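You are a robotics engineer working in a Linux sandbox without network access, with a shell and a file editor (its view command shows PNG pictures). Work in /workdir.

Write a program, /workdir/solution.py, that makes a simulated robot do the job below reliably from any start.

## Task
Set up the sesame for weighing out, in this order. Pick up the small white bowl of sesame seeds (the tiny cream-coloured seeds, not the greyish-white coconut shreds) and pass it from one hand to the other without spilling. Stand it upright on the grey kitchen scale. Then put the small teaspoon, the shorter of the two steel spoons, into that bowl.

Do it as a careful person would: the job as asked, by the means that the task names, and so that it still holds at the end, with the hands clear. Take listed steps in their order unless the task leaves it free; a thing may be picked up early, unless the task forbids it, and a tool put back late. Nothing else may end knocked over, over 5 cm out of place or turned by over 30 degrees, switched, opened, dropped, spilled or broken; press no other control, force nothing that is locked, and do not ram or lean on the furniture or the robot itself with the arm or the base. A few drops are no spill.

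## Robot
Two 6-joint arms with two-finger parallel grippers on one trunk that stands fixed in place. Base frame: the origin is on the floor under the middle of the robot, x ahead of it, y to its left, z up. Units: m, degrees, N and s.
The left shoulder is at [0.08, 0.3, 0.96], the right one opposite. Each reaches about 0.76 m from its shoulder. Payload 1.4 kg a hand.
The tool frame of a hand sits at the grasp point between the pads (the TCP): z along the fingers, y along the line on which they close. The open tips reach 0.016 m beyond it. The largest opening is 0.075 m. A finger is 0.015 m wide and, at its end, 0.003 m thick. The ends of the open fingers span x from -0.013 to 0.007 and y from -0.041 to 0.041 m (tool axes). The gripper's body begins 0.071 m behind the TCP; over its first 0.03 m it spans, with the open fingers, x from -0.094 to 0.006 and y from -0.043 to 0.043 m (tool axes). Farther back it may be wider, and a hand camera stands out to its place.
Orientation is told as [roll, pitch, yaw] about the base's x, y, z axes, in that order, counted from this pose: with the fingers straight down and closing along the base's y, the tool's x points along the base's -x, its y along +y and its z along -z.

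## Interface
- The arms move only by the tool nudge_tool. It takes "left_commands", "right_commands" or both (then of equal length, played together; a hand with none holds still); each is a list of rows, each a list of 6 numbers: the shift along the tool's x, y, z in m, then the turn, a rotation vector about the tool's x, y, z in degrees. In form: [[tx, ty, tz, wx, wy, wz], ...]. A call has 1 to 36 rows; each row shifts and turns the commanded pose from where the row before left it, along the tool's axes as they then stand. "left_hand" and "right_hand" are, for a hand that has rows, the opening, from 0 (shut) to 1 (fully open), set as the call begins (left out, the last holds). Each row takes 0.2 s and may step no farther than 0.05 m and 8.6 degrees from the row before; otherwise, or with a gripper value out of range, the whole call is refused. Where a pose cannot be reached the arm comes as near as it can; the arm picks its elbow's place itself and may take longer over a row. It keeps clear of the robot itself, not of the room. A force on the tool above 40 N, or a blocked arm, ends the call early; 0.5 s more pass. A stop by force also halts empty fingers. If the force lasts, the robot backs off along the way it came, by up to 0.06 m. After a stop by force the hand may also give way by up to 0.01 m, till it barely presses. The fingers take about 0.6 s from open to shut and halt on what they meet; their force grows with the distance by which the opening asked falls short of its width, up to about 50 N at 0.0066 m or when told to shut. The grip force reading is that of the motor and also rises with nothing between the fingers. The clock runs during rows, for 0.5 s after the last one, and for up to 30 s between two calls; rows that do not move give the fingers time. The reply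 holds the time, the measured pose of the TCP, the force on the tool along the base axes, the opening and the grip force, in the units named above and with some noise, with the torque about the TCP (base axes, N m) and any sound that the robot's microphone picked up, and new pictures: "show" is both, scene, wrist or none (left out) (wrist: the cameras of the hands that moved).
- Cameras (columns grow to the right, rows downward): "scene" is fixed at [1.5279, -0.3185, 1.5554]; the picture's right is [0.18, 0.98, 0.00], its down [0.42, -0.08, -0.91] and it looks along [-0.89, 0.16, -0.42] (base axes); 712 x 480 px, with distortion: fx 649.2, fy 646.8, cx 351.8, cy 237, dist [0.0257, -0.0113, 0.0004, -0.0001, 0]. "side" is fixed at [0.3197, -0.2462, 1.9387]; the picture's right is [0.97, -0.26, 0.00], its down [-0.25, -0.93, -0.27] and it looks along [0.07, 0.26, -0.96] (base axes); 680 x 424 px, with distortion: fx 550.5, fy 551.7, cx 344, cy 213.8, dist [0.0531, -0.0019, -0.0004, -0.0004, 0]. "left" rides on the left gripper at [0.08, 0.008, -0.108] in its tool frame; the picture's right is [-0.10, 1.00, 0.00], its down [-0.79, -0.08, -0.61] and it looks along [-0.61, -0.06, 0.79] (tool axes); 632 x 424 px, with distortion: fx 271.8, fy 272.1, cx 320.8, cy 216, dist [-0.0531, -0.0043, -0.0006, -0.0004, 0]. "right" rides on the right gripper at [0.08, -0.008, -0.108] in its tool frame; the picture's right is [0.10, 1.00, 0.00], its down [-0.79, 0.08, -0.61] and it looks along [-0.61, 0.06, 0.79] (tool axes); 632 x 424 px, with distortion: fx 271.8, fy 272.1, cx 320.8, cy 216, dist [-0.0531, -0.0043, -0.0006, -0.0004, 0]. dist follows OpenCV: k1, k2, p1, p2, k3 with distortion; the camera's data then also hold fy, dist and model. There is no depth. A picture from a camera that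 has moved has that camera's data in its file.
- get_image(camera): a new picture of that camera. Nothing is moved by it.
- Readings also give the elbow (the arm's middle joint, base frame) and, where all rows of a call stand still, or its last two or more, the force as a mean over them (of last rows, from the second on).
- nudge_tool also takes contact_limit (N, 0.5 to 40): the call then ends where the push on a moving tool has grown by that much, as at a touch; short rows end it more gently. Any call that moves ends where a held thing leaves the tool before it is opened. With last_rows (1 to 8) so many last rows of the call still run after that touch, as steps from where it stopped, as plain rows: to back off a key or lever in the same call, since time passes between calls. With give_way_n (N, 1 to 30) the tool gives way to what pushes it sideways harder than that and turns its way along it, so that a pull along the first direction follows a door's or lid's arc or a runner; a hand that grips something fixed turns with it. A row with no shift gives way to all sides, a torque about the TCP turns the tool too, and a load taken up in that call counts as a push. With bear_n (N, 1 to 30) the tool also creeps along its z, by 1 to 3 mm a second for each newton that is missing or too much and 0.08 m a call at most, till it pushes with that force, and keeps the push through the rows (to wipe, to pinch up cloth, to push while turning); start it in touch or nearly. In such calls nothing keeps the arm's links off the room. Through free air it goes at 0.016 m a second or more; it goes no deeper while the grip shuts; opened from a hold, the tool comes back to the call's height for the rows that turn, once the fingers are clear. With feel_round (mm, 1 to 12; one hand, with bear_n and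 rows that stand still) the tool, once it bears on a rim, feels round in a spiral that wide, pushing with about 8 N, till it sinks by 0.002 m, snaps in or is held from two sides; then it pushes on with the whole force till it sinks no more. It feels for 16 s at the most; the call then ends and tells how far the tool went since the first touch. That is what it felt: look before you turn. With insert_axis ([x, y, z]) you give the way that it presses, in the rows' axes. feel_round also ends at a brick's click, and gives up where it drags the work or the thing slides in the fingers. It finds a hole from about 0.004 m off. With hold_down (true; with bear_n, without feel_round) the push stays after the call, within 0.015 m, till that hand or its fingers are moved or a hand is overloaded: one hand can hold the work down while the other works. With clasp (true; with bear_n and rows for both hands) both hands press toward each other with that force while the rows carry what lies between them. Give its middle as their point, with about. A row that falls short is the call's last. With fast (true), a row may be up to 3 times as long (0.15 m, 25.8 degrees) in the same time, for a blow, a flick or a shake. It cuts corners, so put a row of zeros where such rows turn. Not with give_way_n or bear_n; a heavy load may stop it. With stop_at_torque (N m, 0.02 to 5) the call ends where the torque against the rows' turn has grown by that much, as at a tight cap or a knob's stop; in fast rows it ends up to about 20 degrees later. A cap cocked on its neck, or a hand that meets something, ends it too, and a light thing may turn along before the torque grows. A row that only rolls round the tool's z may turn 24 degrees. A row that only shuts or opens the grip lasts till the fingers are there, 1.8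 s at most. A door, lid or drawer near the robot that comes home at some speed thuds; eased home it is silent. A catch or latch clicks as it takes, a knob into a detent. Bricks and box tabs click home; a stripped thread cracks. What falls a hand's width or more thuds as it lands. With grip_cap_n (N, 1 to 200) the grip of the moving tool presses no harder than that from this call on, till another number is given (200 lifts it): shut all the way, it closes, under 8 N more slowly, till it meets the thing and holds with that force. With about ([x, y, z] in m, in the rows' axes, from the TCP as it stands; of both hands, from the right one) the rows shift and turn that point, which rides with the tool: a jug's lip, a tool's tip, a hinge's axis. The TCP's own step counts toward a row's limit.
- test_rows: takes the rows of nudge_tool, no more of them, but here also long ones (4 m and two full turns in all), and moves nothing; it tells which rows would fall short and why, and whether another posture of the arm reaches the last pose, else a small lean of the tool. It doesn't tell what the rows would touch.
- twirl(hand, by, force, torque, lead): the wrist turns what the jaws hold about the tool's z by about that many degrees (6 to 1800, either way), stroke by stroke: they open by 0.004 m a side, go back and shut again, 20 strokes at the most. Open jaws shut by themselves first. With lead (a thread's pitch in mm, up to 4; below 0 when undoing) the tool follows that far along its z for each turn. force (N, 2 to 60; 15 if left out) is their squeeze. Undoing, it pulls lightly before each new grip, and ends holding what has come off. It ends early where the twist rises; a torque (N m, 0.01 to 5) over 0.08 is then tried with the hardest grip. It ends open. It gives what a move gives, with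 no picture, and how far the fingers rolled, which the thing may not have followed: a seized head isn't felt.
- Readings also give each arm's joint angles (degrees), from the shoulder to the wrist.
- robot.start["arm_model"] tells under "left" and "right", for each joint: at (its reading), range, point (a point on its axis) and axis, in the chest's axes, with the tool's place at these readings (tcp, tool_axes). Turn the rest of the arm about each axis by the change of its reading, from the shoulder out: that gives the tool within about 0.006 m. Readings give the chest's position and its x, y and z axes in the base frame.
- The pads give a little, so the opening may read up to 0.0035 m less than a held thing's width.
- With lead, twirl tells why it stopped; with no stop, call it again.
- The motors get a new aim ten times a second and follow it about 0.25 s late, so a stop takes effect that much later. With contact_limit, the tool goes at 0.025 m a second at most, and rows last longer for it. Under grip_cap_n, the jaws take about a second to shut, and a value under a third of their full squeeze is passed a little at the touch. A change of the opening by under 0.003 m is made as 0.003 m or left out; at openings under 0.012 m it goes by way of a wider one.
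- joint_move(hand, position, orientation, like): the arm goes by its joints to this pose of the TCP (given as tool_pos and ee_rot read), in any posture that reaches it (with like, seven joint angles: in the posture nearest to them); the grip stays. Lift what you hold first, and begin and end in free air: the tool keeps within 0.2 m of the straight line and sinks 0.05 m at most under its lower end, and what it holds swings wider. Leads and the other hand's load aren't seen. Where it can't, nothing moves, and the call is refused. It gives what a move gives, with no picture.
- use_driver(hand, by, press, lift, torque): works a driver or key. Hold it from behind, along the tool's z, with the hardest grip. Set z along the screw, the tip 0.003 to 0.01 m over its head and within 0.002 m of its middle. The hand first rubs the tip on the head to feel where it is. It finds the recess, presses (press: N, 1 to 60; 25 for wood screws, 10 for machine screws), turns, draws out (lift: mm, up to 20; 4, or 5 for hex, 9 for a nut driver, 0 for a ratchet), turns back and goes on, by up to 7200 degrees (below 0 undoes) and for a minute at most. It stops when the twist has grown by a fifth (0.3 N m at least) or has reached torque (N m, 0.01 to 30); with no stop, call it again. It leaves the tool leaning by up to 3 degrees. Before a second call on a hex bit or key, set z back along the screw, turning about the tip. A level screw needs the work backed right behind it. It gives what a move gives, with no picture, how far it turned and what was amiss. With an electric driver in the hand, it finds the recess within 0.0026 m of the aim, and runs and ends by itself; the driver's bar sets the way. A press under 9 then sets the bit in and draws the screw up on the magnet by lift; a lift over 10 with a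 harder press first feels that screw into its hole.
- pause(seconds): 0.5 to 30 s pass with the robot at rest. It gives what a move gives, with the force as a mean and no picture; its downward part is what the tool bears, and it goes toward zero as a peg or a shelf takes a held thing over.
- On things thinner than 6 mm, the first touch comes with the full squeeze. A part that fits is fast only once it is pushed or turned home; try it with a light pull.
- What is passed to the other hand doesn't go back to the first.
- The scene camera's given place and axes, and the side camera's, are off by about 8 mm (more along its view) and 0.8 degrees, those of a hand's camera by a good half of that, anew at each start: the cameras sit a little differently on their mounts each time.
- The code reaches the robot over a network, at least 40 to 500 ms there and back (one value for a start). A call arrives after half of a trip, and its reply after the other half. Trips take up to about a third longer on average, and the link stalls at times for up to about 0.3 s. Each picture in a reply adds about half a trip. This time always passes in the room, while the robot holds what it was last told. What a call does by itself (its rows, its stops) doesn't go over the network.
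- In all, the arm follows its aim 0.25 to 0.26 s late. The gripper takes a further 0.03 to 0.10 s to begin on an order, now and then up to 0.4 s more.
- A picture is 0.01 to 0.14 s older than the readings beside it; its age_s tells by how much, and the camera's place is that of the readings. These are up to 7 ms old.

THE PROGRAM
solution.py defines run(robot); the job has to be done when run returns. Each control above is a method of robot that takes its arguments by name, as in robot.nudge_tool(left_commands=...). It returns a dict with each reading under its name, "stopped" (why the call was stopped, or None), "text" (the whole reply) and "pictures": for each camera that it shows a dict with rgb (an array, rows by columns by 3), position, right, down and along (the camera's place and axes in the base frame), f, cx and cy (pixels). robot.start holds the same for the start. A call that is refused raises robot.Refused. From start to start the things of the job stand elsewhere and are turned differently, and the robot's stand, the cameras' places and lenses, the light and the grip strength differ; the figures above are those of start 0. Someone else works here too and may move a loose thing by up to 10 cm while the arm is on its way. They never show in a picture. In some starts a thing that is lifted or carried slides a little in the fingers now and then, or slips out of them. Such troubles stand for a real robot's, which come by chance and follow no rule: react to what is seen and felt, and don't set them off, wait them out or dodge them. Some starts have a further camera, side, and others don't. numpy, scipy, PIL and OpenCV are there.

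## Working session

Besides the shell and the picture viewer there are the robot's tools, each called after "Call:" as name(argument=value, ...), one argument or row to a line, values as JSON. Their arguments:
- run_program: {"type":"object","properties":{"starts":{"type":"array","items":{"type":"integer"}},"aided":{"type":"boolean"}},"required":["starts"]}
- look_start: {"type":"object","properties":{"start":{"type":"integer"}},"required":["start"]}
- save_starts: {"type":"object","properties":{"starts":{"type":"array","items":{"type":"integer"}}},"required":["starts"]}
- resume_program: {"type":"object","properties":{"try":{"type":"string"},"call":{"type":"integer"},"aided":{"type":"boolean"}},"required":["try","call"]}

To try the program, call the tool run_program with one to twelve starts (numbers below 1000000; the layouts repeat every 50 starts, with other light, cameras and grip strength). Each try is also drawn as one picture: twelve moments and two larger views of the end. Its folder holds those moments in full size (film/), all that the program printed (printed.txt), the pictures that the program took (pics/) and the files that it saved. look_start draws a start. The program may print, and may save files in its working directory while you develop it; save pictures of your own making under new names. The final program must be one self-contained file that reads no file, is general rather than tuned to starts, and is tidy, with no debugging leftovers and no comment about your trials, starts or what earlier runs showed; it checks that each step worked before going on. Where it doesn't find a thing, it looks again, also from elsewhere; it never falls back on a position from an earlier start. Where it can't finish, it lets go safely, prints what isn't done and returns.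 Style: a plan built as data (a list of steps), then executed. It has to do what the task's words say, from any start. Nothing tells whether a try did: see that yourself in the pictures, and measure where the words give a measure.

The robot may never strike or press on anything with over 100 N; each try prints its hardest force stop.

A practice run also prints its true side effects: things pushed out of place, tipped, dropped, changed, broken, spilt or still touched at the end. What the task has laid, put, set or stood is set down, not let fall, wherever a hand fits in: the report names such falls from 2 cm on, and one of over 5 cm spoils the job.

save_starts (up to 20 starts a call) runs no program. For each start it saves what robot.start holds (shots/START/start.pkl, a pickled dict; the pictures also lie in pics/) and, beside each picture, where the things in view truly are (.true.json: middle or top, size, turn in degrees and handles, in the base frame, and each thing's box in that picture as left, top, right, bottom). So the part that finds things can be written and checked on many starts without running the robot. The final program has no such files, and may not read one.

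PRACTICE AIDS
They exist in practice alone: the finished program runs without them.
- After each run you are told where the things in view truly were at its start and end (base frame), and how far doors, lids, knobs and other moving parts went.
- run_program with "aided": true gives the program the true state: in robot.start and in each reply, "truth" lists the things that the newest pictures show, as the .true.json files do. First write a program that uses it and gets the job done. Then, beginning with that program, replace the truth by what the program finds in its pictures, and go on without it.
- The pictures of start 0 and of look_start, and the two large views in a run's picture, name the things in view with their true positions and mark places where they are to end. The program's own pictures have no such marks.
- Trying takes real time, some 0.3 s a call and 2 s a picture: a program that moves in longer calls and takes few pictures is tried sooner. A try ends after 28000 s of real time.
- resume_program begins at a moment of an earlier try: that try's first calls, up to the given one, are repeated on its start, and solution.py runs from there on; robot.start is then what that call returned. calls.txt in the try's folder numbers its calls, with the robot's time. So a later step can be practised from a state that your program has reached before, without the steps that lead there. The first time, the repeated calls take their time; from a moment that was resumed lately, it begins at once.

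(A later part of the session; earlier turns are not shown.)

```bash
cd /workdir; cat dev/src/00_head.py dev/src/10_arm.py
```

```text
"""Set up the sesame for weighing: hand the bowl over, stand it on the scale, add the teaspoon.

The arms' own readings are some degrees off, so the hand cameras first map the stone pattern of
the counter. Matching later pictures to that map tells where a hand really is. All lengths are in
metres and all poses are 4 x 4 matrices in the base frame unless stated otherwise.
"""
from contextlib import suppress
from dataclasses import dataclass
from itertools import combinations

import cv2
import numpy as np
from scipy.ndimage import map_coordinates
from scipy.optimize import least_squares
from scipy.spatial import cKDTree
from scipy.spatial.transform import Rotation

COUNTER = 0.900          # height of the worktop
BOWL_RADIUS = 0.058
BOWL_HEIGHT = 0.0485
BOWL_WEIGHT = 2.1        # N, with its filling
RIM_LEAN = 16.0          # degrees by which the bowl's wall leans out at the rim
WALL_CURVE = 0.1         # radius of the arc in which it runs down from there
WALL_LEAN = 25.0         # its lean where the fingers pinch it
SCALE_SIZE = (0.17, 0.22)
SCALE_HEIGHT = 0.018
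SCALE_CORNER = 0.015
# Along the teaspoon from its handle to its head: place, half width and height of its top.
SPOON_SHAPE = np.array([[-65, 4.5, 2], [-56, 4.8, 2], [-46, 4.8, 2.5], [-36, 4.4, 4], [-26, 4, 6], [-16, 3.4, 8],
                        [-6, 2.8, 10], [4, 2.3, 11.5], [14, 2.2, 13], [34, 11, 9], [47, 14.5, 9], [60, 11, 9]]) / 1000
MAX_OPENING = 0.075
HANDS = {"left": 1, "right": -1}
UP = np.array([0.0, 0.0, 1.0])
FINGERS_DOWN = np.diag([-1.0, 1.0, -1.0])


class Trouble(Exception):
    """A step did not work out."""


# ---------------------------------------------------------------- geometry

def pose(rotation, position):
    position = np.asarray(position, float)
    out = np.zeros(np.broadcast_shapes(rotation.shape[:-2], position.shape[:-1]) + (4, 4))
    out[..., :3, :3], out[..., :3, 3], out[..., 3, 3] = rotation, position, 1.0
    return out


def level(position, yaw):
    return pose(turn(np.asarray(yaw)[..., None] * UP), position)


def yaw_of(frame):
    return np.arctan2(frame[1, 0], frame[0, 0])


def tilt_of(frame):
    return np.degrees(np.arccos(min(frame[2, 2], 1.0)))


def inverse(frame):
    return np.linalg.inv(frame)


def turn(vector):
    return Rotation.from_rotvec(vector).as_matrix()


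def turn_vector(rotation):
    return Rotation.from_matrix(rotation).as_rotvec()


def unit(vector):
    return vector / np.linalg.norm(vector, axis=-1, keepdims=True)


def length(vector):
    return np.linalg.norm(vector, axis=-1)


def heading(angle):
    """Level unit vectors at these angles (radians) from the base's x."""
    return np.stack([np.cos(angle), np.sin(angle), 0.0 * angle], axis=-1)


def placed(frame, points):
    """Points of a frame, or of many frames, in the frame's parent."""
    return points @ np.swapaxes(frame[..., :3, :3], -1, -2) + frame[..., None, :3, 3]


def shifted(frame, shift):
    return pose(frame[..., :3, :3], frame[..., :3, 3] + shift)


def nudged(frame, change):
    """The frame shifted by change[:3] and turned about its origin by change[3:]."""
    return pose(turn(change[3:]) @ frame[..., :3, :3], frame[..., :3, 3] + change[:3])


def difference(goal, frame):
    """The change that takes frame to goal (see nudged)."""
    spin = turn_vector(goal[..., :3, :3] @ np.swapaxes(frame[..., :3, :3], -1, -2))
    return np.concatenate([goal[..., :3, 3] - frame[..., :3, 3], spin], axis=-1)


def from_axes(axes, position):
    left, _, right = np.linalg.svd(np.array(axes, float).T)
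    return pose(left @ right, position)


def combos(*values):
    """All combinations of the given values, one flat array for each."""
    return [grid.ravel() for grid in np.meshgrid(*values, indexing="ij")]


def resampled(rows, marks, at):
    """The rows, which lie at the marks, interpolated at other places."""
    return np.stack([np.interp(at, marks, column) for column in rows.T], axis=-1)


def best_of(scores, count):
    """Indices of the highest scores, leaving out those of minus infinity."""
    order = np.argsort(-scores)[:count]
    return order[np.isfinite(scores[order])]


def blur(image, sigma):
    return cv2.GaussianBlur(image.astype(np.float32), (0, 0), sigma)


def sample(image, pixels):
    return map_coordinates(image, [pixels[..., 1], pixels[..., 0]], order=1, mode="nearest")


# ---------------------------------------------------------------- arms

PARK = np.radians([-15, 0, 75, 76, 90, 0])
SURVEY = np.radians([[0, 5, 68, 76, 88, 0], [25, 5, 72, 74, 100, 45], [42, 15, 62, 72, 95, 20],
                     [30, 32, 50, 72, 85, -75], [18, 30, 55, 72, 80, 75]])
POSTURES = np.random.default_rng(0).uniform(np.radians([-25, -10, 35, 0, 45, -105]),
                                            np.radians([70, 70, 125, 81, 135, 105]), (30000, 6))
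NO_BALLS = np.zeros((0, 4))


def pose_key(frames):
    return np.concatenate([frames[..., :3, 3], 0.15 * frames[..., :3, 1], 0.15 * frames[..., :3, 2]], axis=-1)


class Chain:
    """Kinematics of one arm; every method takes many postures at once."""
    USED = [0, 1, 3, 4, 5, 6]
    WEIGHT = np.array([1, 1, 1, 0.2, 0.2, 0.2])

    def __init__(self, model, chest):
        self.zero = np.radians(model["at"])[self.USED]
        self.low, self.high = np.radians(model["range"])[self.USED].T
        self.low, self.high = self.low + 0.03, self.high - 0.03
        self.low[2] = np.radians(22.0)  # the elbow never straightens
        self.points = np.array(model["point"])[self.USED] + chest
        self.axes = unit(np.array(model["axis"])[self.USED])
        self.tool = from_axes(model["tool_axes"], np.array(model["tcp"]) + chest)
        self.skews = [np.cross(np.eye(3), axis) for axis in self.axes]

    def links(self, joints):
        """The tool's pose, and a point on each joint's axis and that axis."""
        frame = np.broadcast_to(np.eye(4), joints.shape[:-1] + (4, 4))
        points, axes = [], []
        for index, (point, axis, skew) in enumerate(zip(self.points, self.axes, self.skews)):
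            points.append(frame[..., :3, :3] @ point + frame[..., :3, 3])
            axes.append(frame[..., :3, :3] @ axis)
            angle = (joints[..., index] - self.zero[index])[..., None, None]
            spin = np.eye(3) + np.sin(angle) * skew + (1 - np.cos(angle)) * (skew @ skew)
            frame = frame @ pose(spin, point - spin @ point)
        return frame @ self.tool, np.stack(points, -2), np.stack(axes, -2)

    def forward(self, joints):
        return self.links(joints)[0]

    def solve(self, goals, seed, rounds=30, weight=WEIGHT):
        """Joints for these tool poses, and whether they reach them."""
        joints = np.broadcast_to(seed, goals.shape[:-2] + (6,)).copy()
        for _ in range(rounds):
            tool, points, axes = self.links(joints)
            error = difference(goals, tool) * weight
            moves = np.cross(axes, tool[..., None, :3, 3] - points)
            jacobian = np.concatenate([moves, axes], axis=-1) * weight
            normal = jacobian @ np.swapaxes(jacobian, -1, -2) + 1e-4 * np.eye(6)
            step = np.linalg.solve(normal, jacobian @ error[..., None])[..., 0]
            step *= 0.4 / np.maximum(0.4, np.abs(step).max(axis=-1, keepdims=True))
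            joints = np.clip(joints + step, self.low, self.high)
        return joints, length(difference(goals, self.forward(joints)) * weight) < 5e-4


class Arm:
    """One arm: where it really is, and how to command it there."""
    ROW_SHIFT, ROW_TURN, MAX_ROWS = 0.04, np.radians(7.0), 36
    STIFFNESS = np.array([80.0, 80.0, 80.0, 10.0, 10.0, 10.0])   # N m per radian
    STICKING = np.radians([0.12, 0.5, 0.35, 0.15, 0.3, 0.35])    # lag that friction leaves

    def __init__(self, robot, name):
        self.robot, self.name, self.side = robot, name, HANDS[name]
        self.chain = Chain(robot.start["arm_model"][name], np.array(robot.start["chest position"]))
        self.lookup = cKDTree(pose_key(self.chain.forward(POSTURES)))
        self.offsets = np.zeros(6)  # real joint angles less the readings
        self.drift = np.zeros(6)    # what the last located picture added to the pose
        self.slack = np.zeros(6)    # lead of the command against friction
        self.trim = np.zeros(6)     # further lead, learnt while settling
        self.load = None            # where in the tool's frame a bowl's weight acts
        self.held = None            # the pose of a held thing in the tool's frame
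        self.cargo = NO_BALLS       # balls that cover that thing, in its own frame
        self.eye = None             # the camera in the tool's frame
        self.read(robot.start)
        self.command = self.reading

    def read(self, reply):
        angles = Rotation.from_euler("xyz", reply[self.name + "_ee_rot"], degrees=True)
        self.reading = pose(angles.as_matrix() @ FINGERS_DOWN, reply[self.name + "_tool_pos"])
        rough = np.radians(reply[self.name + "_joint angles"])[Chain.USED]
        self.read_joints = self.chain.solve(self.reading, rough, rounds=2)[0]
        self.opening = reply[self.name + "_opening"]
        self.reply = reply

    @property
    def joints(self):
        return self.read_joints + self.offsets

    @property
    def pose(self):
        return self.forward(self.joints)

    def forward(self, joints):
        return nudged(self.chain.forward(joints), self.drift)

    def solve(self, goals, seed=None):
        """Real joints for these poses, and the room (radians) that they leave to the joints' ends."""
        seed = self.joints if seed is None else seed
        joints, reached = self.chain.solve(nudged(goals, -self.drift), seed)
        return joints, np.where(reached, self.room(joints), -1.0)

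    def reach(self, goals):
        """Like solve, for poses anywhere over the counter."""
        return self.solve(goals, POSTURES[self.lookup.query(pose_key(goals))[1]])

    def raised(self, joints, height):
        """Joints with the tool straight above its place at these; it tilts where it has to."""
        goal = shifted(self.chain.forward(joints), np.multiply.outer(height, UP))
        upright, reached = self.chain.solve(goal, joints)
        tilted = self.chain.solve(goal, joints, weight=np.array([1, 1, 1, 0.03, 0.03, 0.03]))[0]
        return np.where(reached[..., None], upright, tilted)

    def rise(self, height, opening=None):
        self.play(self.raised(self.joints, np.linspace(0, height, 8)), 0.08, opening)

    def room(self, joints):
        rooms = [np.minimum(angles - self.chain.low, self.chain.high - angles)
                 for angles in (joints, joints - self.offsets)]
        return np.minimum(*rooms).min(axis=-1)

    def sag(self, joints):
        """How far the joints give under the load."""
        if self.load is None:
            return 0.0
        tools, points, axes = self.chain.links(joints)
        torques = np.cross(placed(tools, self.load[None]) - points, -BOWL_WEIGHT * UP)
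        return (torques * axes).sum(axis=-1) / self.STIFFNESS

    def commands(self, path):
        """The joint commands under which the soft, sticking joints follow a path."""
        steps = np.diff(np.vstack([self.joints, path]), axis=0)
        leads = []
        for step in steps:
            self.slack = np.clip(self.slack + 1.7 * step, -self.STICKING, self.STICKING)
            self.trim = self.trim * np.exp(-2 * np.abs(step).max())
            leads.append(self.slack + self.trim)
        return np.clip(path - self.offsets - self.sag(path) + leads, self.chain.low, self.chain.high)

    def play(self, path, speed=0.2, opening=None):
        """Follow a path of real joint angles, starting and ending gently."""
        first = self.chain.solve(self.command, self.read_joints, rounds=5)[0]
        path = np.vstack([first, self.commands(np.atleast_2d(path))])
        dense = resampled(path, np.arange(len(path)), np.linspace(0, len(path) - 1, 8 * len(path)))
        tools = self.chain.forward(dense)
        steps = difference(tools[1:], tools[:-1])
        share = min(1.0, 0.2 * speed / self.ROW_SHIFT)
        cost = np.max([length(steps[:, :3]) / self.ROW_SHIFT, length(steps[:, 3:]) / self.ROW_TURN,
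                       np.abs(np.diff(dense, axis=0)).max(axis=1) / 0.2], axis=0) / share
        progress = np.concatenate([[0.0], np.cumsum(cost + 1e-9)])
        count = int(np.ceil(progress[-1] * np.pi / 2)) + 1
        stops = progress[-1] * (1 - np.cos(np.pi * np.minimum(np.arange(1, count + 2) / count, 1))) / 2
        aims = self.chain.forward(resampled(dense, progress, stops))
        for row in range(0, len(aims), self.MAX_ROWS):
            self.send(aims[row:row + self.MAX_ROWS], opening)

    def send(self, aims, opening=None):
        steps = inverse(np.concatenate([self.command[None], aims[:-1]])) @ aims
        rows = np.hstack([steps[:, :3, 3], np.degrees(turn_vector(steps[:, :3, :3]))])
        call = {self.name + "_commands": rows.tolist()}
        if opening is not None:
            call[self.name + "_hand"] = opening / MAX_OPENING
        self.read(self.robot.nudge_tool(**call))
        if self.reply["stopped"] or "out of reach" in self.reply["text"]:
            self.command, self.slack, self.trim = self.reading, np.zeros(6), np.zeros(6)
            raise Trouble(f"the {self.name} arm was stopped: {self.reply['stopped'] or 'out of reach'}")
        self.command = aims[-1]

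    def line(self, *goals, start=None):
        """Joints along straight lines through the goals; None where these are out of reach."""
        path = [self.joints if start is None else start]
        poses, last = [], self.forward(path[0])
        for goal in goals:
            change = difference(goal, last)
            count = 2 + int(length(change[:3]) / 0.01 + length(change[3:]) / 0.05)
            poses += [nudged(last, change * part) for part in np.linspace(0, 1, count)[1:]]
            last = goal
        for goal in nudged(np.array(poses), -self.drift):
            joints, reached = self.chain.solve(goal, path[-1], rounds=6)
            if not reached and length(difference(goal, self.chain.forward(joints)) * Chain.WEIGHT) > 0.004:
                return None
            path.append(joints)
        return np.array(path[1:])

    def glide(self, *goals, speed=0.1, opening=None):
        path = self.line(*goals)
        if path is None:
            raise Trouble(f"the {self.name} arm cannot reach along its way")
        self.play(path, speed, opening)

    def settle(self, goal, within=0.0015):
        """Lead the command on until the joints, which stick, have brought the tool to the goal."""
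        joints = self.solve(goal)[0]
        for _ in range(4):
            error = difference(goal, self.pose)
            if length(error[:3]) < within and length(error[3:]) < 0.015:
                break
            missing = joints - self.joints
            self.trim = np.clip(self.trim + 0.7 * missing * (missing * self.slack > 0), -0.04, 0.04)
            self.play(joints, speed=0.05)

    def grip(self, opening):
        self.send(np.array([self.command] * 5), opening)

    @property
    def gripping(self):
        return 0.0015 < self.opening < 0.012

    def still_gripping(self):
        self.read(self.robot.pause(seconds=0.5))
        return self.gripping

    def forget_thing(self):
        self.load, self.held, self.cargo = None, None, NO_BALLS

    def snap(self):
        """A new picture from this hand's camera, taken at rest."""
        self.read(self.robot.pause(seconds=0.5))
        return View(self.robot.get_image(camera=self.name)["pictures"][self.name], self)
```

```bash
cd /workdir; cat dev/src/20_view.py dev/src/30_map.py
```

```text
# ---------------------------------------------------------------- pictures

# A finger's outline: its outer edge as (z, thickness), its inner face's far edge as (z, x).
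FINGER_FRONT = 0.008
FINGER_OUTER = np.array([[11, 2.2], [5, 3.3], [-1, 4.3], [-9, 5.7], [-17, 8.0], [-25, 11.3], [-33, 14.6],
                         [-41, 18.2], [-47, 20.7]]) / 1000
FINGER_INNER = np.array([[11, -8.6], [7, -12.0], [3, -15.4], [-1, -18.3], [-6, -21.0], [-11, -26.0],
                         [-17, -30.0], [-23, -33.1]]) / 1000


def finger_edges(opening):
    """Polylines in the tool's frame along the edges of both fingers."""
    edges = []
    for sign in (-1, 1):
        face = sign * opening / 2
        edges.append(np.array([[FINGER_FRONT, face + sign * thick, z] for z, thick in FINGER_OUTER]))
        edges.append(np.array([[x, face, z] for z, x in FINGER_INNER]))
        edges.append(np.array([[0.006, face + sign * y, 0.0157] for y in (0.0008, 0.0012)]))
    return edges


class View:
    """A picture from a hand's camera, with the camera's pose."""

    def __init__(self, picture, arm):
        self.rgb, self.arm = np.asarray(picture["rgb"]), arm
        self.read_joints, self.opening = arm.read_joints, arm.opening
        self.focal = np.array([picture["f"], picture.get("fy", picture["f"])])
        self.centre = np.array([picture["cx"], picture["cy"]])
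        self.distortion = np.array(picture.get("dist", np.zeros(5)), float)
        self.size = np.array(self.rgb.shape[1::-1])
        if arm.eye is None:
            stated = from_axes([picture["right"], picture["down"], picture["along"]], picture["position"])
            arm.eye = inverse(arm.reading) @ stated
        self.pose = arm.pose @ arm.eye
        self.free = self.free_of_hand()
        self.shine = np.log(blur(self.rgb[..., 2], 0.8) + 15)  # steel is brighter and bluer than the stone

    def project(self, points, camera=None):
        """Pixels of these points; points out of the camera's field land far outside the picture."""
        local = placed(inverse(self.pose if camera is None else camera), points)
        x, y = np.moveaxis(local[..., :2] / np.maximum(local[..., 2:], 1e-4), -1, 0)
        k1, k2, p1, p2, k3 = self.distortion
        r2 = np.minimum(x * x + y * y, 3.0)
        radial = 1 + r2 * (k1 + r2 * (k2 + r2 * k3))
        u = x * radial + 2 * p1 * np.clip(x * y, -2, 2) + p2 * (r2 + 2 * np.minimum(x * x, 3))
        v = y * radial + 2 * p2 * np.clip(x * y, -2, 2) + p1 * (r2 + 2 * np.minimum(y * y, 3))
        return np.clip(np.stack([u, v], axis=-1) * self.focal + self.centre, -3000, 3000)

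    def free_of_hand(self):
        """Mask of the pixels that the hand itself does not cover."""
        covered = np.zeros(self.rgb.shape[:2], np.uint8)
        edges, half = finger_edges(self.opening), self.opening / 2
        parts = [np.column_stack(combos([0.008, -0.09], [-0.062, 0.062], [-0.062, -0.11]))]
        for sign, finger in ((-1, edges[:3]), (1, edges[3:])):
            root = combos([0.008, -0.07], [sign * half, sign * (half + 0.023)], [-0.05, -0.07])
            parts.append(np.vstack(finger + [np.column_stack(root)]))
        for part in parts:
            outline = cv2.convexHull(self.project(part, self.arm.eye).astype(np.int32))
            cv2.fillConvexPoly(covered, outline, 1)
        covered[[0, -1], :] = covered[:, [0, -1]] = 0
        free = cv2.dilate(covered, np.ones((9, 9), np.uint8)) == 0
        free[[0, -1], :] = free[:, [0, -1]] = False
        return free

    def hide(self, middles, radii):
        """Leave out the pixels that these balls cover."""
        free = self.free.astype(np.uint8)
        depths = placed(inverse(self.pose), middles)[:, 2]
        for pixel, radius, depth in zip(self.project(middles).astype(int).tolist(), radii, depths):
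            if depth > radius:
                cv2.circle(free, pixel, int(self.focal[0] * radius / depth), 0, -1)
        self.free = free > 0

    def shows(self, pixels):
        column, row = np.moveaxis(np.clip(np.rint(pixels), 0, self.size - 1).astype(int), -1, 0)
        return self.free[row, column]

    def detail(self, points, camera=None):
        """The length on a level surface that one pixel covers at these points, at its worst."""
        local = placed(inverse(self.pose if camera is None else camera), points)
        drop = (self.pose if camera is None else camera)[..., None, 2, 3] - points[..., 2]
        return length(local) * np.abs(local[..., 2]) / np.maximum(drop, 1e-3) / self.focal[0]

    def flatten(self, points):
        """The picture's colours at a grid of points, and where these are in view."""
        pixels = self.project(points).astype(np.float32)
        colours = cv2.remap(blur(self.rgb, 0.5), pixels[..., 0], pixels[..., 1], cv2.INTER_LINEAR)
        return colours, self.shows(pixels)


def find_fingers(arm, views):
    """Correct the camera's place on the hand, so that the open fingers' outline fits the pictures."""
    tensor = 0.0
    for view in views:
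        shade = blur(np.log(view.rgb + 15.0), 1.0)
        shade = np.dstack([shade.mean(axis=2), 2 * (shade[..., 0] - shade[..., 2])])
        across, down = cv2.Sobel(shade, -1, 1, 0), cv2.Sobel(shade, -1, 0, 1)
        parts = np.stack([(across * across).sum(2), (across * down).sum(2), (down * down).sum(2)])
        tensor = tensor + parts / (parts[0] + parts[2] + 0.02) ** 0.75
    edges = finger_edges(MAX_OPENING)
    points = np.vstack(edges)
    ahead = points + 0.1 * np.vstack([np.gradient(edge, axis=0) for edge in edges])
    dx, dy = unit(views[0].project(ahead, arm.eye) - views[0].project(points, arm.eye)).T
    best = np.zeros(3)
    for reach, count in ((0.013, 27), (0.0012, 9)):
        shifts = best + np.column_stack(combos(*[np.linspace(-reach, reach, count)] * 3))
        pixels = views[0].project(points + shifts[:, None], arm.eye)
        xx, xy, yy = (sample(part, pixels) for part in tensor)
        best = shifts[(xx * dy * dy - 2 * xy * dx * dy + yy * dx * dx).mean(axis=1).argmax()]
    arm.eye = shifted(arm.eye, -best)
    for view in views:
        view.free = view.free_of_hand()


# ---------------------------------------------------------------- the counter's pattern as a map

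class CounterMap:
    """The stone pattern seen from above; it calibrates the arms and locates later pictures."""
    CELL = 0.0015
    CORNER = np.array([0.25, -0.66])
    SHAPE = (480, 880)

    def __init__(self):
        self.pattern = self.known = None

    @classmethod
    def points(cls, cells, height=COUNTER):
        flat = cls.CORNER + cls.CELL * np.asarray(cells)
        return np.concatenate([flat, np.full(flat.shape[:-1] + (1,), height)], axis=-1)

    @classmethod
    def grid(cls, height=COUNTER):
        return cls.points(np.moveaxis(np.indices(cls.SHAPE), 0, -1), height)

    def pattern_of(self, view):
        """The view's stone pattern at even contrast, and how much each cell of it is worth."""
        grid = self.grid()
        colours, seen = view.flatten(grid)
        detail = view.detail(grid)
        seen &= detail < 0.0045
        if not seen.any():
            return np.zeros(self.SHAPE, np.float32), np.zeros(self.SHAPE)
        grey = colours.mean(axis=2)
        seen &= blur(grey, 1.0) < 2.2 * np.percentile(grey[seen], 25) + 35
        seen = cv2.erode(seen.astype(np.float32), np.ones((5, 5), np.uint8))

        def mean(image, sigma):
            return blur(image * seen, sigma) / (blur(seen, sigma) + 1e-3)

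        redness = colours[..., 0] - 0.5 * colours[..., 2]
        pattern = mean(redness, 0.8) - mean(redness, 5.0)
        return seen * pattern / np.sqrt(mean(pattern ** 2, 10.0) + 1), seen / (detail + 0.001) ** 3

    @staticmethod
    def match(pattern, worth, other, other_worth, search, step):
        """Cells of one pattern, and where the patches round them lie in the other."""
        half = 11
        side = 2 * half + 1
        filled = cv2.blur((worth > 0).astype(np.float32), (side, side)) > 0.8
        filled &= cv2.blur((other_worth > 0).astype(np.float32), (side + search, side + search)) > 0.4
        margin = half + search
        other = np.pad(other, margin)
        pairs = []
        for row, column in step * np.argwhere(filled[::step, ::step]):
            patch = pattern[max(row - half, 0):row + half + 1, max(column - half, 0):column + half + 1]
            if patch.shape != (side, side):
                continue
            window = other[row:row + 2 * margin + 1, column:column + 2 * margin + 1]
            scores = cv2.matchTemplate(window, patch, cv2.TM_CCORR) / (np.linalg.norm(patch) * side + 1e-6)
            _, best, _, (b, a) = cv2.minMaxLoc(scores)
            if best > 0.4 and 0 < a < 2 * search and 0 < b < 2 * search:
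                lines = (scores[a - 1:a + 2, b], scores[a, b - 1:b + 2])
                da, db = ((low - high) / (2 * (low - 2 * top + high) - 1e-9) for low, top, high in lines)
                pairs.append((row, column, row + a + da - search, column + b + db - search))
        pairs = np.array(pairs).reshape(-1, 4)
        if len(pairs) >= 12:
            _, agree = cv2.findHomography(pairs[:, :2], pairs[:, 2:], cv2.RANSAC, 1.5)
            if agree is not None and agree.sum() >= max(12, 0.2 * len(pairs)):
                return pairs[agree.ravel() > 0]
        return pairs[:0]

    def rays(self, view, cells):
        return unit(placed(inverse(view.pose), self.points(cells)))

    def build(self, views):
        """Fit the arms' joint offsets and the views' poses so that the views' patterns agree."""
        arms = list(dict.fromkeys(view.arm for view in views))
        eyes = [arm.eye for arm in arms]
        spread = np.concatenate([np.tile([0.04] * 6 + [0.001] * 3 + [0.008] * 3, len(arms)),
                                 np.tile([0.0008] * 3 + [0.0025] * 3, len(views))])
        split = 12 * len(arms)
        state = np.zeros(len(spread))
        state[:split].reshape(-1, 12)[:, :6] = [arm.offsets / 0.04 for arm in arms]

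        def apply(state):
            values = state * spread
            for arm, eye, own in zip(arms, eyes, values[:split].reshape(-1, 12)):
                arm.offsets, arm.eye = own[:6], pose(turn(own[9:]), own[6:9]) @ eye
            for arm in arms:
                mine = [index for index, view in enumerate(views) if view.arm is arm]
                cameras = arm.chain.forward(np.array([views[i].read_joints for i in mine]) + arm.offsets) @ arm.eye
                for index, camera in zip(mine, cameras):
                    views[index].pose = nudged(camera, values[split + 6 * index:][:6])

        def errors(state, links):
            apply(state)
            out = [0.5 * state[:split], 0.5 * state[split:]]
            for one, rays, other, other_rays in links:
                rays = rays @ one.pose[:3, :3].T
                points = one.pose[:3, 3] + rays * (COUNTER - one.pose[2, 3]) / rays[:, 2:]
                out.append(one.focal[0] * (unit(placed(inverse(other.pose), points)) - other_rays).ravel())
            return np.concatenate(out)

        apply(state)
        for search in (50, 25, 5):
            patterns = {view: self.pattern_of(view) for view in views}
            links = []
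            for one, other in combinations(views, 2):
                pairs = self.match(*patterns[one], *patterns[other], search, 12)
                pairs = pairs[::1 + len(pairs) // 60]
                if len(pairs):
                    links.append((one, self.rays(one, pairs[:, :2]), other, self.rays(other, pairs[:, 2:])))
            if not links:
                raise Trouble("the counter's pattern cannot be made out")
            state = least_squares(errors, state, args=(links,), loss="soft_l1", max_nfev=25).x
            apply(state)
        linked = [view for view in views if any(view is end for link in links for end in link[::2])]
        patterns, worths = np.array([self.pattern_of(view) for view in linked]).swapaxes(0, 1)
        self.known = worths.sum(axis=0)
        self.pattern = ((patterns * worths).sum(axis=0) / (self.known + 1e-9)).astype(np.float32)
        return linked

    def locate(self, view):
        """Refine a view's pose against the map. True if enough of the pattern was found."""
        guess = view.pose
        spread = np.array([0.004] * 3 + [0.015] * 3)
        state = np.zeros(6)

        def errors(state, rays, points):
            seen = unit(placed(inverse(nudged(guess, state * spread)), points))
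            return np.concatenate([state, view.focal[0] * (seen - rays).ravel()])

        for search in (20, 4):
            pairs = self.match(*self.pattern_of(view), self.pattern, self.known, search, 7)
            if len(pairs) < 25:
                view.pose = guess
                return False
            given = (self.rays(view, pairs[:, :2]), self.points(pairs[:, 2:]))
            state = least_squares(errors, state, args=given, loss="soft_l1", max_nfev=25).x
            view.pose = nudged(guess, state * spread)
        return True
```

```bash
cd /workdir; cat dev/src/40_find.py dev/src/45_find2.py dev/src/50_plan.py
```

```text
# ---------------------------------------------------------------- finding the bowl

PLAY_STANDING = np.eye(6)[:3] * [[0.008], [0.008], [0.001]]


def rim_points(rim, count=90, radius=BOWL_RADIUS):
    return placed(rim, radius * heading(np.linspace(0, 2 * np.pi, count, endpoint=False)))


def bowl_edges(rim, view):
    """A bowl's outline and near rim in a view: their points in its own frame, and outward normals in the picture."""
    lean = np.radians(np.linspace(RIM_LEAN, 46, 40))[:, None]
    out = heading(np.linspace(0, 2 * np.pi, 90, endpoint=False))[:, None]
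    facets = np.cos(lean) * out - np.sin(lean) * UP
    wall = BOWL_RADIUS * out + WALL_CURVE * (facets - facets[:, :1])
    in_sight = ((((inverse(rim) @ view.pose)[:3, 3] - wall) * facets).sum(axis=-1) > 0).sum(axis=1)
    loops = np.stack([wall[np.arange(len(wall)), np.minimum(in_sight, len(lean) - 1)], wall[:, 1]])
    pixels = view.project(placed(rim, loops))
    normals = unit(np.roll(pixels, -1, axis=1) - np.roll(pixels, 1, axis=1) + 1e-9)[..., ::-1] * [1, -1]
    normals *= np.sign(((pixels - pixels.mean(axis=(0, 1))) * normals).sum())
    used = np.stack([np.full(len(wall), True), (in_sight > 4) & (length(pixels[0] - pixels[1]) > 1.5)])
    return loops[used], normals[used]


def edge_field(image, sigma, faint):
    """The image's gradient along rows and columns, levelled so that every clear edge counts alike."""
    smooth = blur(np.log(image + 25.0), sigma)
    field = np.stack([cv2.Sobel(smooth, -1, 0, 1), cv2.Sobel(smooth, -1, 1, 0)]) / 8
    return field / (np.hypot(*field) + faint)


def find_bowls(views, height):
    """Middles of the white rims that lie level at this height, the clearest first."""
    grid = CounterMap.grid(height)
    cells = np.indices((91, 91)) - 45.0
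    distance = np.hypot(*cells) + 1e-6
    ring = np.exp(-0.5 * (distance - BOWL_RADIUS / CounterMap.CELL) ** 2)
    ring /= ring.sum()
    total, worth = np.zeros((2,) + CounterMap.SHAPE)
    for view in views:
        colours, seen = view.flatten(grid)
        weight = seen / np.maximum(view.detail(grid) / 0.002, 1) ** 3
        grey = colours.mean(axis=2)
        bright = np.clip(blur(grey, 1.5) / 120, 0, 1)
        for part, direction in zip(edge_field(grey, 0.8, 0.015), cells / distance):
            total -= cv2.filter2D(part * bright * weight, -1, direction * ring)
        worth += cv2.filter2D(weight, -1, ring)
    score = total / (worth + 0.15)
    bowls = []
    for _ in range(10):
        cell = np.unravel_index(score.argmax(), score.shape)
        if score[cell] < 0.25:
            break
        bowls.append(grid[cell])
        score[length(grid - grid[cell]) < 1.8 * BOWL_RADIUS] = 0
    return bowls


def creaminess(views, middle):
    """The share of a bowl's filling that is as bright and as cream-coloured as sesame."""
    x, y = combos(*[np.linspace(-0.032, 0.032, 25)] * 2)
    disc = np.column_stack([x, y, 0 * x])[np.hypot(x, y) < 0.032] + middle
    shares, weights = [0.0], [1e-3]
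    for view in views:
        sight = unit(middle - view.pose[:3, 3])
        pixels = view.project(disc + 0.008 * (sight - UP) * [1, 1, 0])
        wall = view.project(rim_points(pose(np.eye(3), middle), radius=BOWL_RADIUS - 0.004))
        if view.shows(pixels).mean() < 0.7 or view.shows(wall).mean() < 0.5 or sight[2] > -0.4:
            continue
        filling, china = (np.stack([sample(view.rgb[..., c].astype(float), at[view.shows(at)]) for c in range(3)], -1)
                          for at in (pixels, wall))
        white = np.median(china[china.sum(axis=1) >= np.median(china.sum(axis=1))], axis=0)
        red, green, blue = (filling / white).T
        cream = (green > 0.93) & (blue < 0.97 * green) & (blue > 0.6 * red) & (red < 1.25 * green)
        unclipped = np.where(filling[:, 1] < 250, 1.0, np.where(filling[:, 2] < 245, 0.3, 0.02))
        shares.append(np.average(cream, weights=unclipped))
        weights.append(unclipped.mean() * (0.002 / view.detail(middle[None])[0]) ** 2)
    return np.average(shares, weights=weights)


def fit_rim(view, rim, play):
    """Fit the rim's pose to a view by sums of the changes in play. Also gives the share of edges that match."""
    shade = blur(view.rgb.mean(axis=2) / 150, 0.7)

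    def moved(state):
        return nudged(rim, state @ play)

    def errors(state, points, pixels, normals):
        return ((view.project(placed(moved(state), points)) - pixels) * normals).sum(axis=1)

    def costs(state, finds, width):
        misses = errors(state, *finds)
        return np.concatenate([state, np.sign(misses) * np.sqrt(np.log1p((misses / width) ** 2))])

    def refine(state):
        for window in (0.011, 0.004, 0.002, 0.0015):
            points, normals = bowl_edges(moved(state), view)
            span = max(2.0, window * view.focal[0] / length(rim[:3, 3] - view.pose[:3, 3]))
            steps = np.arange(-span, span, 0.25)
            scan = view.project(placed(moved(state), points))[:, None] + steps[:, None] * normals[:, None]
            drop = sample(shade, scan - 0.7 * normals[:, None]) - sample(shade, scan + 0.7 * normals[:, None])
            best = (np.sqrt(np.maximum(drop, 0)) * (1 - 0.5 * (steps / span) ** 2)).argmax(axis=1)
            shown = view.shows(scan).all(axis=1)
            which = np.flatnonzero(shown & (drop[np.arange(len(best)), best] > 0.04))
            finds = (points[which], scan[which, best[which]], normals[which])
            state = least_squares(costs, state, args=(finds, max(0.8, span / 4)), max_nfev=15).x
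        misses, count = errors(state, *finds), max(shown.sum(), 40)
        return np.exp(-misses ** 2).sum() / count - 0.004 * state @ state, state, (np.abs(misses) < 1.2).sum() / count

    starts = np.vstack([np.zeros(len(play)), 1.2 * np.random.default_rng(0).normal(size=(30, len(play)))])
    _, state, share = max(map(refine, starts), key=lambda fit: fit[0])
    return moved(state), share


def play_in_hand(tool, rim):
    """How a pinched bowl may be off: by the hand's own error, by turns about the pinch, by a slide down its wall."""
    lever = rim[:3, 3] - tool[:3, 3]
    out = -np.sign(tool[:3, 1] @ lever) * tool[:3, 1]
    along = unit(np.cross(UP, out))
    spins = np.array([0.06 * out, 0.02 * along, 0.06 * UP, -0.004 / WALL_CURVE * along])
    shifts = np.cross(spins, lever) + np.outer([0, 0, 0, 0.004], np.cross(along, out))
    return np.vstack([0.003 * np.eye(6)[:3], np.hstack([shifts, spins])])


# ---------------------------------------------------------------- finding the scale and the teaspoon

SPOON_FOUND = 0.7    # the least match that counts as the teaspoon; the long spoon stays below it
SPOON_STILL = 0.5    # the least where the teaspoon is known to have been
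SPOON_IN_BOWL = 0.5


def peaks(score, count, apart):
    """Cells of the highest local maxima."""
    cells = np.argwhere(score >= cv2.dilate(score, np.ones((apart, apart), np.uint8)))
    return cells[np.argsort(-score[tuple(cells.T)])[:count]]


def find_scale(views):
    """The pose of the middle of the scale's top, a bright rounded rectangle; None if it isn't seen."""
    grid = CounterMap.grid(COUNTER + SCALE_HEIGHT)[::2, ::2]
    fields, worth = np.zeros((2,) + grid.shape[:2], np.float32), np.zeros(grid.shape[:2], np.float32)
    for view in views:
        colours, seen = view.flatten(grid)
        weight = cv2.erode(seen.astype(np.float32), np.ones((5, 5))) / np.maximum(view.detail(grid) / 0.002, 1) ** 3
        fields += edge_field(colours[..., 2], 1.0, 0.05) * weight
        worth += weight
    fields /= worth + 0.02
    seen = worth / (worth + 0.02)
    x, y = (np.indices((101, 101)) - 50.0) * 2 * CounterMap.CELL
    best, found = 0.5, None
    for yaw in np.radians(np.arange(0, 180, 3)):
        across = np.abs(x * np.cos(yaw) + y * np.sin(yaw)) - SCALE_SIZE[0] / 2 + SCALE_CORNER
        along = np.abs(y * np.cos(yaw) - x * np.sin(yaw)) - SCALE_SIZE[1] / 2 + SCALE_CORNER
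        outside = np.hypot(np.maximum(across, 0), np.maximum(along, 0)) - SCALE_CORNER
        outline = np.exp(-0.5 * (outside / 0.002) ** 2)
        outline /= outline.sum()
        normals = unit(np.stack(np.gradient(outside), axis=-1) + 1e-12) * outline[..., None]
        score = -sum(cv2.filter2D(field, -1, normal, borderType=cv2.BORDER_CONSTANT)
                     for field, normal in zip(fields, np.moveaxis(normals, -1, 0)))
        score /= 0.4 + 0.6 * cv2.filter2D(seen, -1, outline, borderType=cv2.BORDER_CONSTANT)
        if score.max() > best:
            best, found = score.max(), level(grid[np.unravel_index(score.argmax(), score.shape)], yaw)
    return found


def spoon_scores(view, spoons):
    """How well the teaspoon's outline, at each of these poses, parts bright steel from dark stone."""
    along, half, height = SPOON_SHAPE.T
    middle = np.column_stack([along, 0 * along, height])
    sides = np.column_stack([0 * half, half + 0.004, 0 * half])
    ends = np.array([0, 0, -1])
    beyond = middle[ends] + np.outer([-0.011, -0.022, 0.017], [1, 0, 0])
    model = np.stack([np.vstack([middle, middle[ends]]), np.vstack([middle + sides, beyond]),
                      np.vstack([middle - sides, beyond])])
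    pixels = view.project(placed(spoons, model.reshape(-1, 3))).reshape(len(spoons), 3, -1, 2)
    inside, left, right = np.moveaxis(sample(view.shine, pixels), 1, 0)
    contrast = np.tanh((inside - np.maximum(left, right)) / 0.5) * view.shows(pixels).all(axis=1)
    handle, head, tips = np.split(contrast, [len(middle) - 3, len(middle)], axis=1)
    trust = 1 / (1 + (view.detail(spoons[:, :3, 3]) / 0.0064) ** 3)
    return trust * (0.45 * handle.mean(axis=1) + 0.3 * head.mean(axis=1) + 0.25 * tips.mean(axis=1))


def refit_spoon(view, spoon):
    """The spoon's pose refined round a guess, and its score."""
    for size in (0.01, 0.003):
        steps = np.linspace(-1, 1, 11)
        along, across, yaw = combos(size * steps, size * steps, 20 * size * steps)
        changes = np.column_stack([along, across, 0 * yaw, yaw])
        scores = spoon_scores(view, spoon @ level(changes[:, :3], yaw))
        change = np.average(changes, axis=0, weights=np.exp((scores - scores.max()) / 0.02))
        spoon = spoon @ level(change[:3], change[3])
    return spoon, scores.max()


def spoon_guesses(view):
    """Likely poses of the teaspoon: a bright blob for its head, and the best turn of the handle round that."""
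    grid = CounterMap.grid(COUNTER + SPOON_SHAPE[-2, 2])
    pixels = view.project(grid)
    seen = view.shows(pixels) * np.minimum((0.0055 / view.detail(grid)) ** 3, 1)
    shine = sample(view.shine, pixels) * seen
    near, round_about = (blur(shine, sigma) / (blur(seen, sigma) + 1e-3) for sigma in (5, 12))
    heads = grid[tuple(peaks(seen * (near - round_about), 80, 9).T)] * [1, 1, 0] + COUNTER * UP
    index, yaw = combos(np.arange(len(heads)), np.radians(np.arange(0, 360, 3)))
    spoons = level(heads[index] - SPOON_SHAPE[-2, 0] * heading(yaw), yaw)
    scores = spoon_scores(view, spoons).reshape(len(heads), -1)
    guesses = spoons.reshape(scores.shape + (4, 4))[np.arange(len(heads)), scores.argmax(axis=1)]
    return guesses[best_of(scores.max(axis=1), 6)]


def find_spoon(views):
    """The teaspoon's pose on the counter, its x toward the head; None if it isn't seen."""
    fits = [refit_spoon(view, guess) for view in views for guess in spoon_guesses(view)]
    spoon, score = max(fits, key=lambda fit: fit[1])
    return spoon if score > SPOON_FOUND else None


def spoon_in_bowl(view, rim):
    """How clearly a spoon runs from within the filling, where it is dark, out over the rim."""
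    along = np.arange(-0.06, 0.04, 0.005)
    half, height = resampled(SPOON_SHAPE[:, 1:], SPOON_SHAPE[:, 0], along).T
    middle = np.column_stack([along, 0 * along, height])
    sides = np.column_stack([0 * half, half + 0.003, 0 * half])
    azimuth, swing, pitch, inward = combos(np.radians(np.arange(0, 360, 1.5)), np.radians(np.arange(-24, 25, 3)),
                                           np.radians([12, 18, 24, 30]), [0.012, 0.024])
    crossings = level(BOWL_RADIUS * heading(azimuth), azimuth + np.pi + swing)
    spoons = rim @ crossings @ pose(turn(np.outer(pitch, [0, 1, 0])), np.zeros(3))
    spoons = spoons @ pose(np.eye(3), np.outer(inward, [1, 0, 0]) - 0.005 * UP)
    pixels = view.project(placed(spoons, np.vstack([middle, middle + sides, middle - sides])))
    colours = np.stack([sample(np.log(blur(view.rgb[..., c], 0.6) + 25), pixels) for c in range(3)], axis=-1)
    inside, left, right = np.split(colours, 3, axis=1)
    darker = np.maximum(np.minimum(left, right) - inside, 0)[..., 0]
    ridge = np.sqrt(np.maximum(((inside - left) * (inside - right)).mean(axis=-1), 0))
    shown, past_rim = view.shows(pixels[:, :len(middle)]), along + inward[:, None]
    neck = np.average(np.tanh(darker / 0.15) * shown, axis=1, weights=np.abs(past_rim - 0.023) < 0.019)
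    handle = np.average(np.tanh(ridge / 0.15) * shown, axis=1, weights=past_rim < -0.004)
    return np.sqrt(neck * handle).max()


# ---------------------------------------------------------------- shapes and grasps

RIM_ON_COUNTER = COUNTER + BOWL_HEIGHT
RIM_ON_SCALE = RIM_ON_COUNTER + SCALE_HEIGHT
RIM_CARRIED = RIM_ON_SCALE + 0.022
PINCH_OPENING = 0.028
PINCH_DEPTH = 0.013
SPOON_OPENING = 0.02
HOVER = 0.05
BOWL_BALLS = np.array([(0.041 * np.cos(a), 0.041 * np.sin(a), -0.012, 0.017) for a in np.arange(12) * np.pi / 6]
                      + [(0, 0, -0.02, 0.029)])
SPOON_BALLS = np.array([(along, 0, height / 2, half + 0.002) for along, half, height in SPOON_SHAPE[::2]])
FINGER_END = np.array([[8, 0, 11], [6, 0, 15.7], [-8.6, 0, 11], [-12, 0, 7]]) / 1000


@dataclass
class Block:
    """Something on the counter: a rectangle with rounded corners, up to a height."""
    frame: np.ndarray
    half: tuple
    corner: float
    top: float

    def outside(self, points):
        local = np.abs((points - self.frame[:3, 3]) @ self.frame[:3, :2]) - self.half
        return length(np.maximum(local, 0)) + np.minimum(local.max(axis=-1), 0) - self.corner

    def distance(self, points):
        outside, over = self.outside(points), points[..., 2] - self.top
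        return np.hypot(np.maximum(outside, 0), np.maximum(over, 0)) + np.minimum(np.maximum(outside, over), 0)


def bowl_block(rim):
    return Block(rim, (0, 0), BOWL_RADIUS, rim[2, 3] + 0.002)


def scale_block(top):
    return Block(top, tuple(np.array(SCALE_SIZE) / 2), 0.0, top[2, 3] + 0.004)


def spoon_block(spoon):
    return Block(spoon, (0.058, 0), 0.013, spoon[2, 3] + 0.014)


BACK_OF_COUNTER = Block(level([1.25, 0, 0], 0.0), (0.5, 1.5), 0.0, COUNTER + 0.09)


def hand_balls(opening):
    """Balls (x, y, z, radius) in the tool's frame that cover the hand; the first four are the fingers' ends."""
    half = opening / 2
    fingers = [(-0.002, half + 0.001, 0.007, 0.009), (-0.008, half + 0.004, -0.020, 0.016),
               (-0.012, half + 0.008, -0.053, 0.022), (-0.045, half + 0.008, -0.060, 0.020),
               (-0.080, half + 0.008, -0.063, 0.015), (-0.014, 0.026, -0.086, 0.022), (-0.070, 0.026, -0.086, 0.025)]
    body = [(-0.044, 0, -0.11, 0.04), (-0.044, 0, -0.16, 0.042), (-0.044, 0, -0.21, 0.045),
            (0.04, 0, -0.113, 0.014), (0.085, 0, -0.113, 0.022)]
    return np.array([(x, sign * y, z, radius) for x, y, z, radius in fingers for sign in (-1, 1)] + body)


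def arm_balls(arm, joints, opening, cargo=True):
    """Middles and radii of balls that cover the hand, the forearm and what the hand holds."""
    tool, points, _ = arm.chain.links(joints)
    tool, hand = nudged(tool, arm.drift), hand_balls(opening)
    elbow, wrist = points[..., 2:3, :], points[..., 3:4, :]
    forearm = elbow + (wrist - elbow) * np.linspace(0, 1, 5)[:, None]
    middles, radii = [placed(tool, hand[:, :3]), forearm, points[..., 4:5, :]], [hand[:, 3], [0.05] * 6]
    if cargo and arm.held is not None:
        middles.append(placed(tool @ arm.held, arm.cargo[:, :3]))
        radii.append(arm.cargo[:, 3])
    return np.concatenate(middles, axis=-2), np.concatenate(radii)


def ball_gaps(middles, radii, others, other_radii):
    """The gap from each ball to the nearest of the others."""
    return (length(middles[..., :, None, :] - others[..., None, :, :]) - other_radii).min(axis=-1) - radii


def rim_grasps(azimuth, lean, flip):
    """Tool poses, in the frame of the rim, that pinch the wall, the fingers leaning along the rim."""
    out, slope = heading(azimuth), np.radians(WALL_LEAN)
    down = -np.sin(slope) * out - np.cos(slope) * UP
    y = flip[..., None] * (np.cos(slope) * out - np.sin(slope) * UP)
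    along, lean = np.cross(y, down), lean[..., None]
    z = np.cos(lean) * down - np.sin(lean) * along
    centring = 0.0134 - 0.02 * lean  # puts the middle of the pads square on the curved wall
    return pose(np.stack([np.cross(y, z), y, z], axis=-1),
                (BOWL_RADIUS - 0.003) * out + PINCH_DEPTH * down + centring * along)


def off_rim(grasp, distance=HOVER, lean=WALL_LEAN):
    """A rim grasp drawn up and out, along the bowl's wall unless another lean is given."""
    across = grasp[..., :3, 1] * [1, 1, 0]
    out = unit(across * (across * grasp[..., :3, 3]).sum(axis=-1, keepdims=True))
    return shifted(grasp, distance * (np.sin(np.radians(lean)) * out + np.cos(np.radians(lean)) * UP))


def spoon_grasps(pitch, roll, flip, along=-0.022):
    """Tool poses, in the spoon's frame, that pinch its handle with the fingertips just off the counter."""
    z = np.column_stack([np.sin(pitch), 0 * pitch, -np.cos(pitch)])
    y = np.outer(flip, [0, 1, 0])
    rotations = np.stack([np.cross(y, z), y, z], axis=-1)
    x, _, height = np.moveaxis(FINGER_END @ np.swapaxes(rotations, -1, -2), -1, 0)
    lowest = height.min(axis=1)
    bearing = np.maximum(lowest[:, None] + 0.006 - height, 0)
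    middle = (x * bearing).sum(axis=1) / bearing.sum(axis=1)
    return rolled(roll) @ pose(rotations, np.column_stack([along - middle, 0 * pitch, 0.0005 - lowest]))


def rolled(roll):
    """Turns about the line of the spoon's handle."""
    handle = pose(np.eye(3), [0, 0, 0.005])
    return handle @ pose(turn(np.outer(roll, [1, 0, 0])), np.zeros(3)) @ inverse(handle)


def spoon_rests(yaw, roll):
    """Poses of the spoon, in the frame of the rim, with its head down in the bowl and its handle over the rim."""
    return level(np.zeros(3), yaw) @ pose(turn([0, np.radians(29), 0]), [-0.036, 0, 0.001]) @ rolled(roll)


def comfort(room, gap):
    """How good a pose is, by the room of the joints and the gap to things; minus infinity if it won't do."""
    return np.where((room > 0.03) & (gap > 0.003), np.minimum(room, 0.3) + 10 * np.minimum(gap, 0.025), -np.inf)
```

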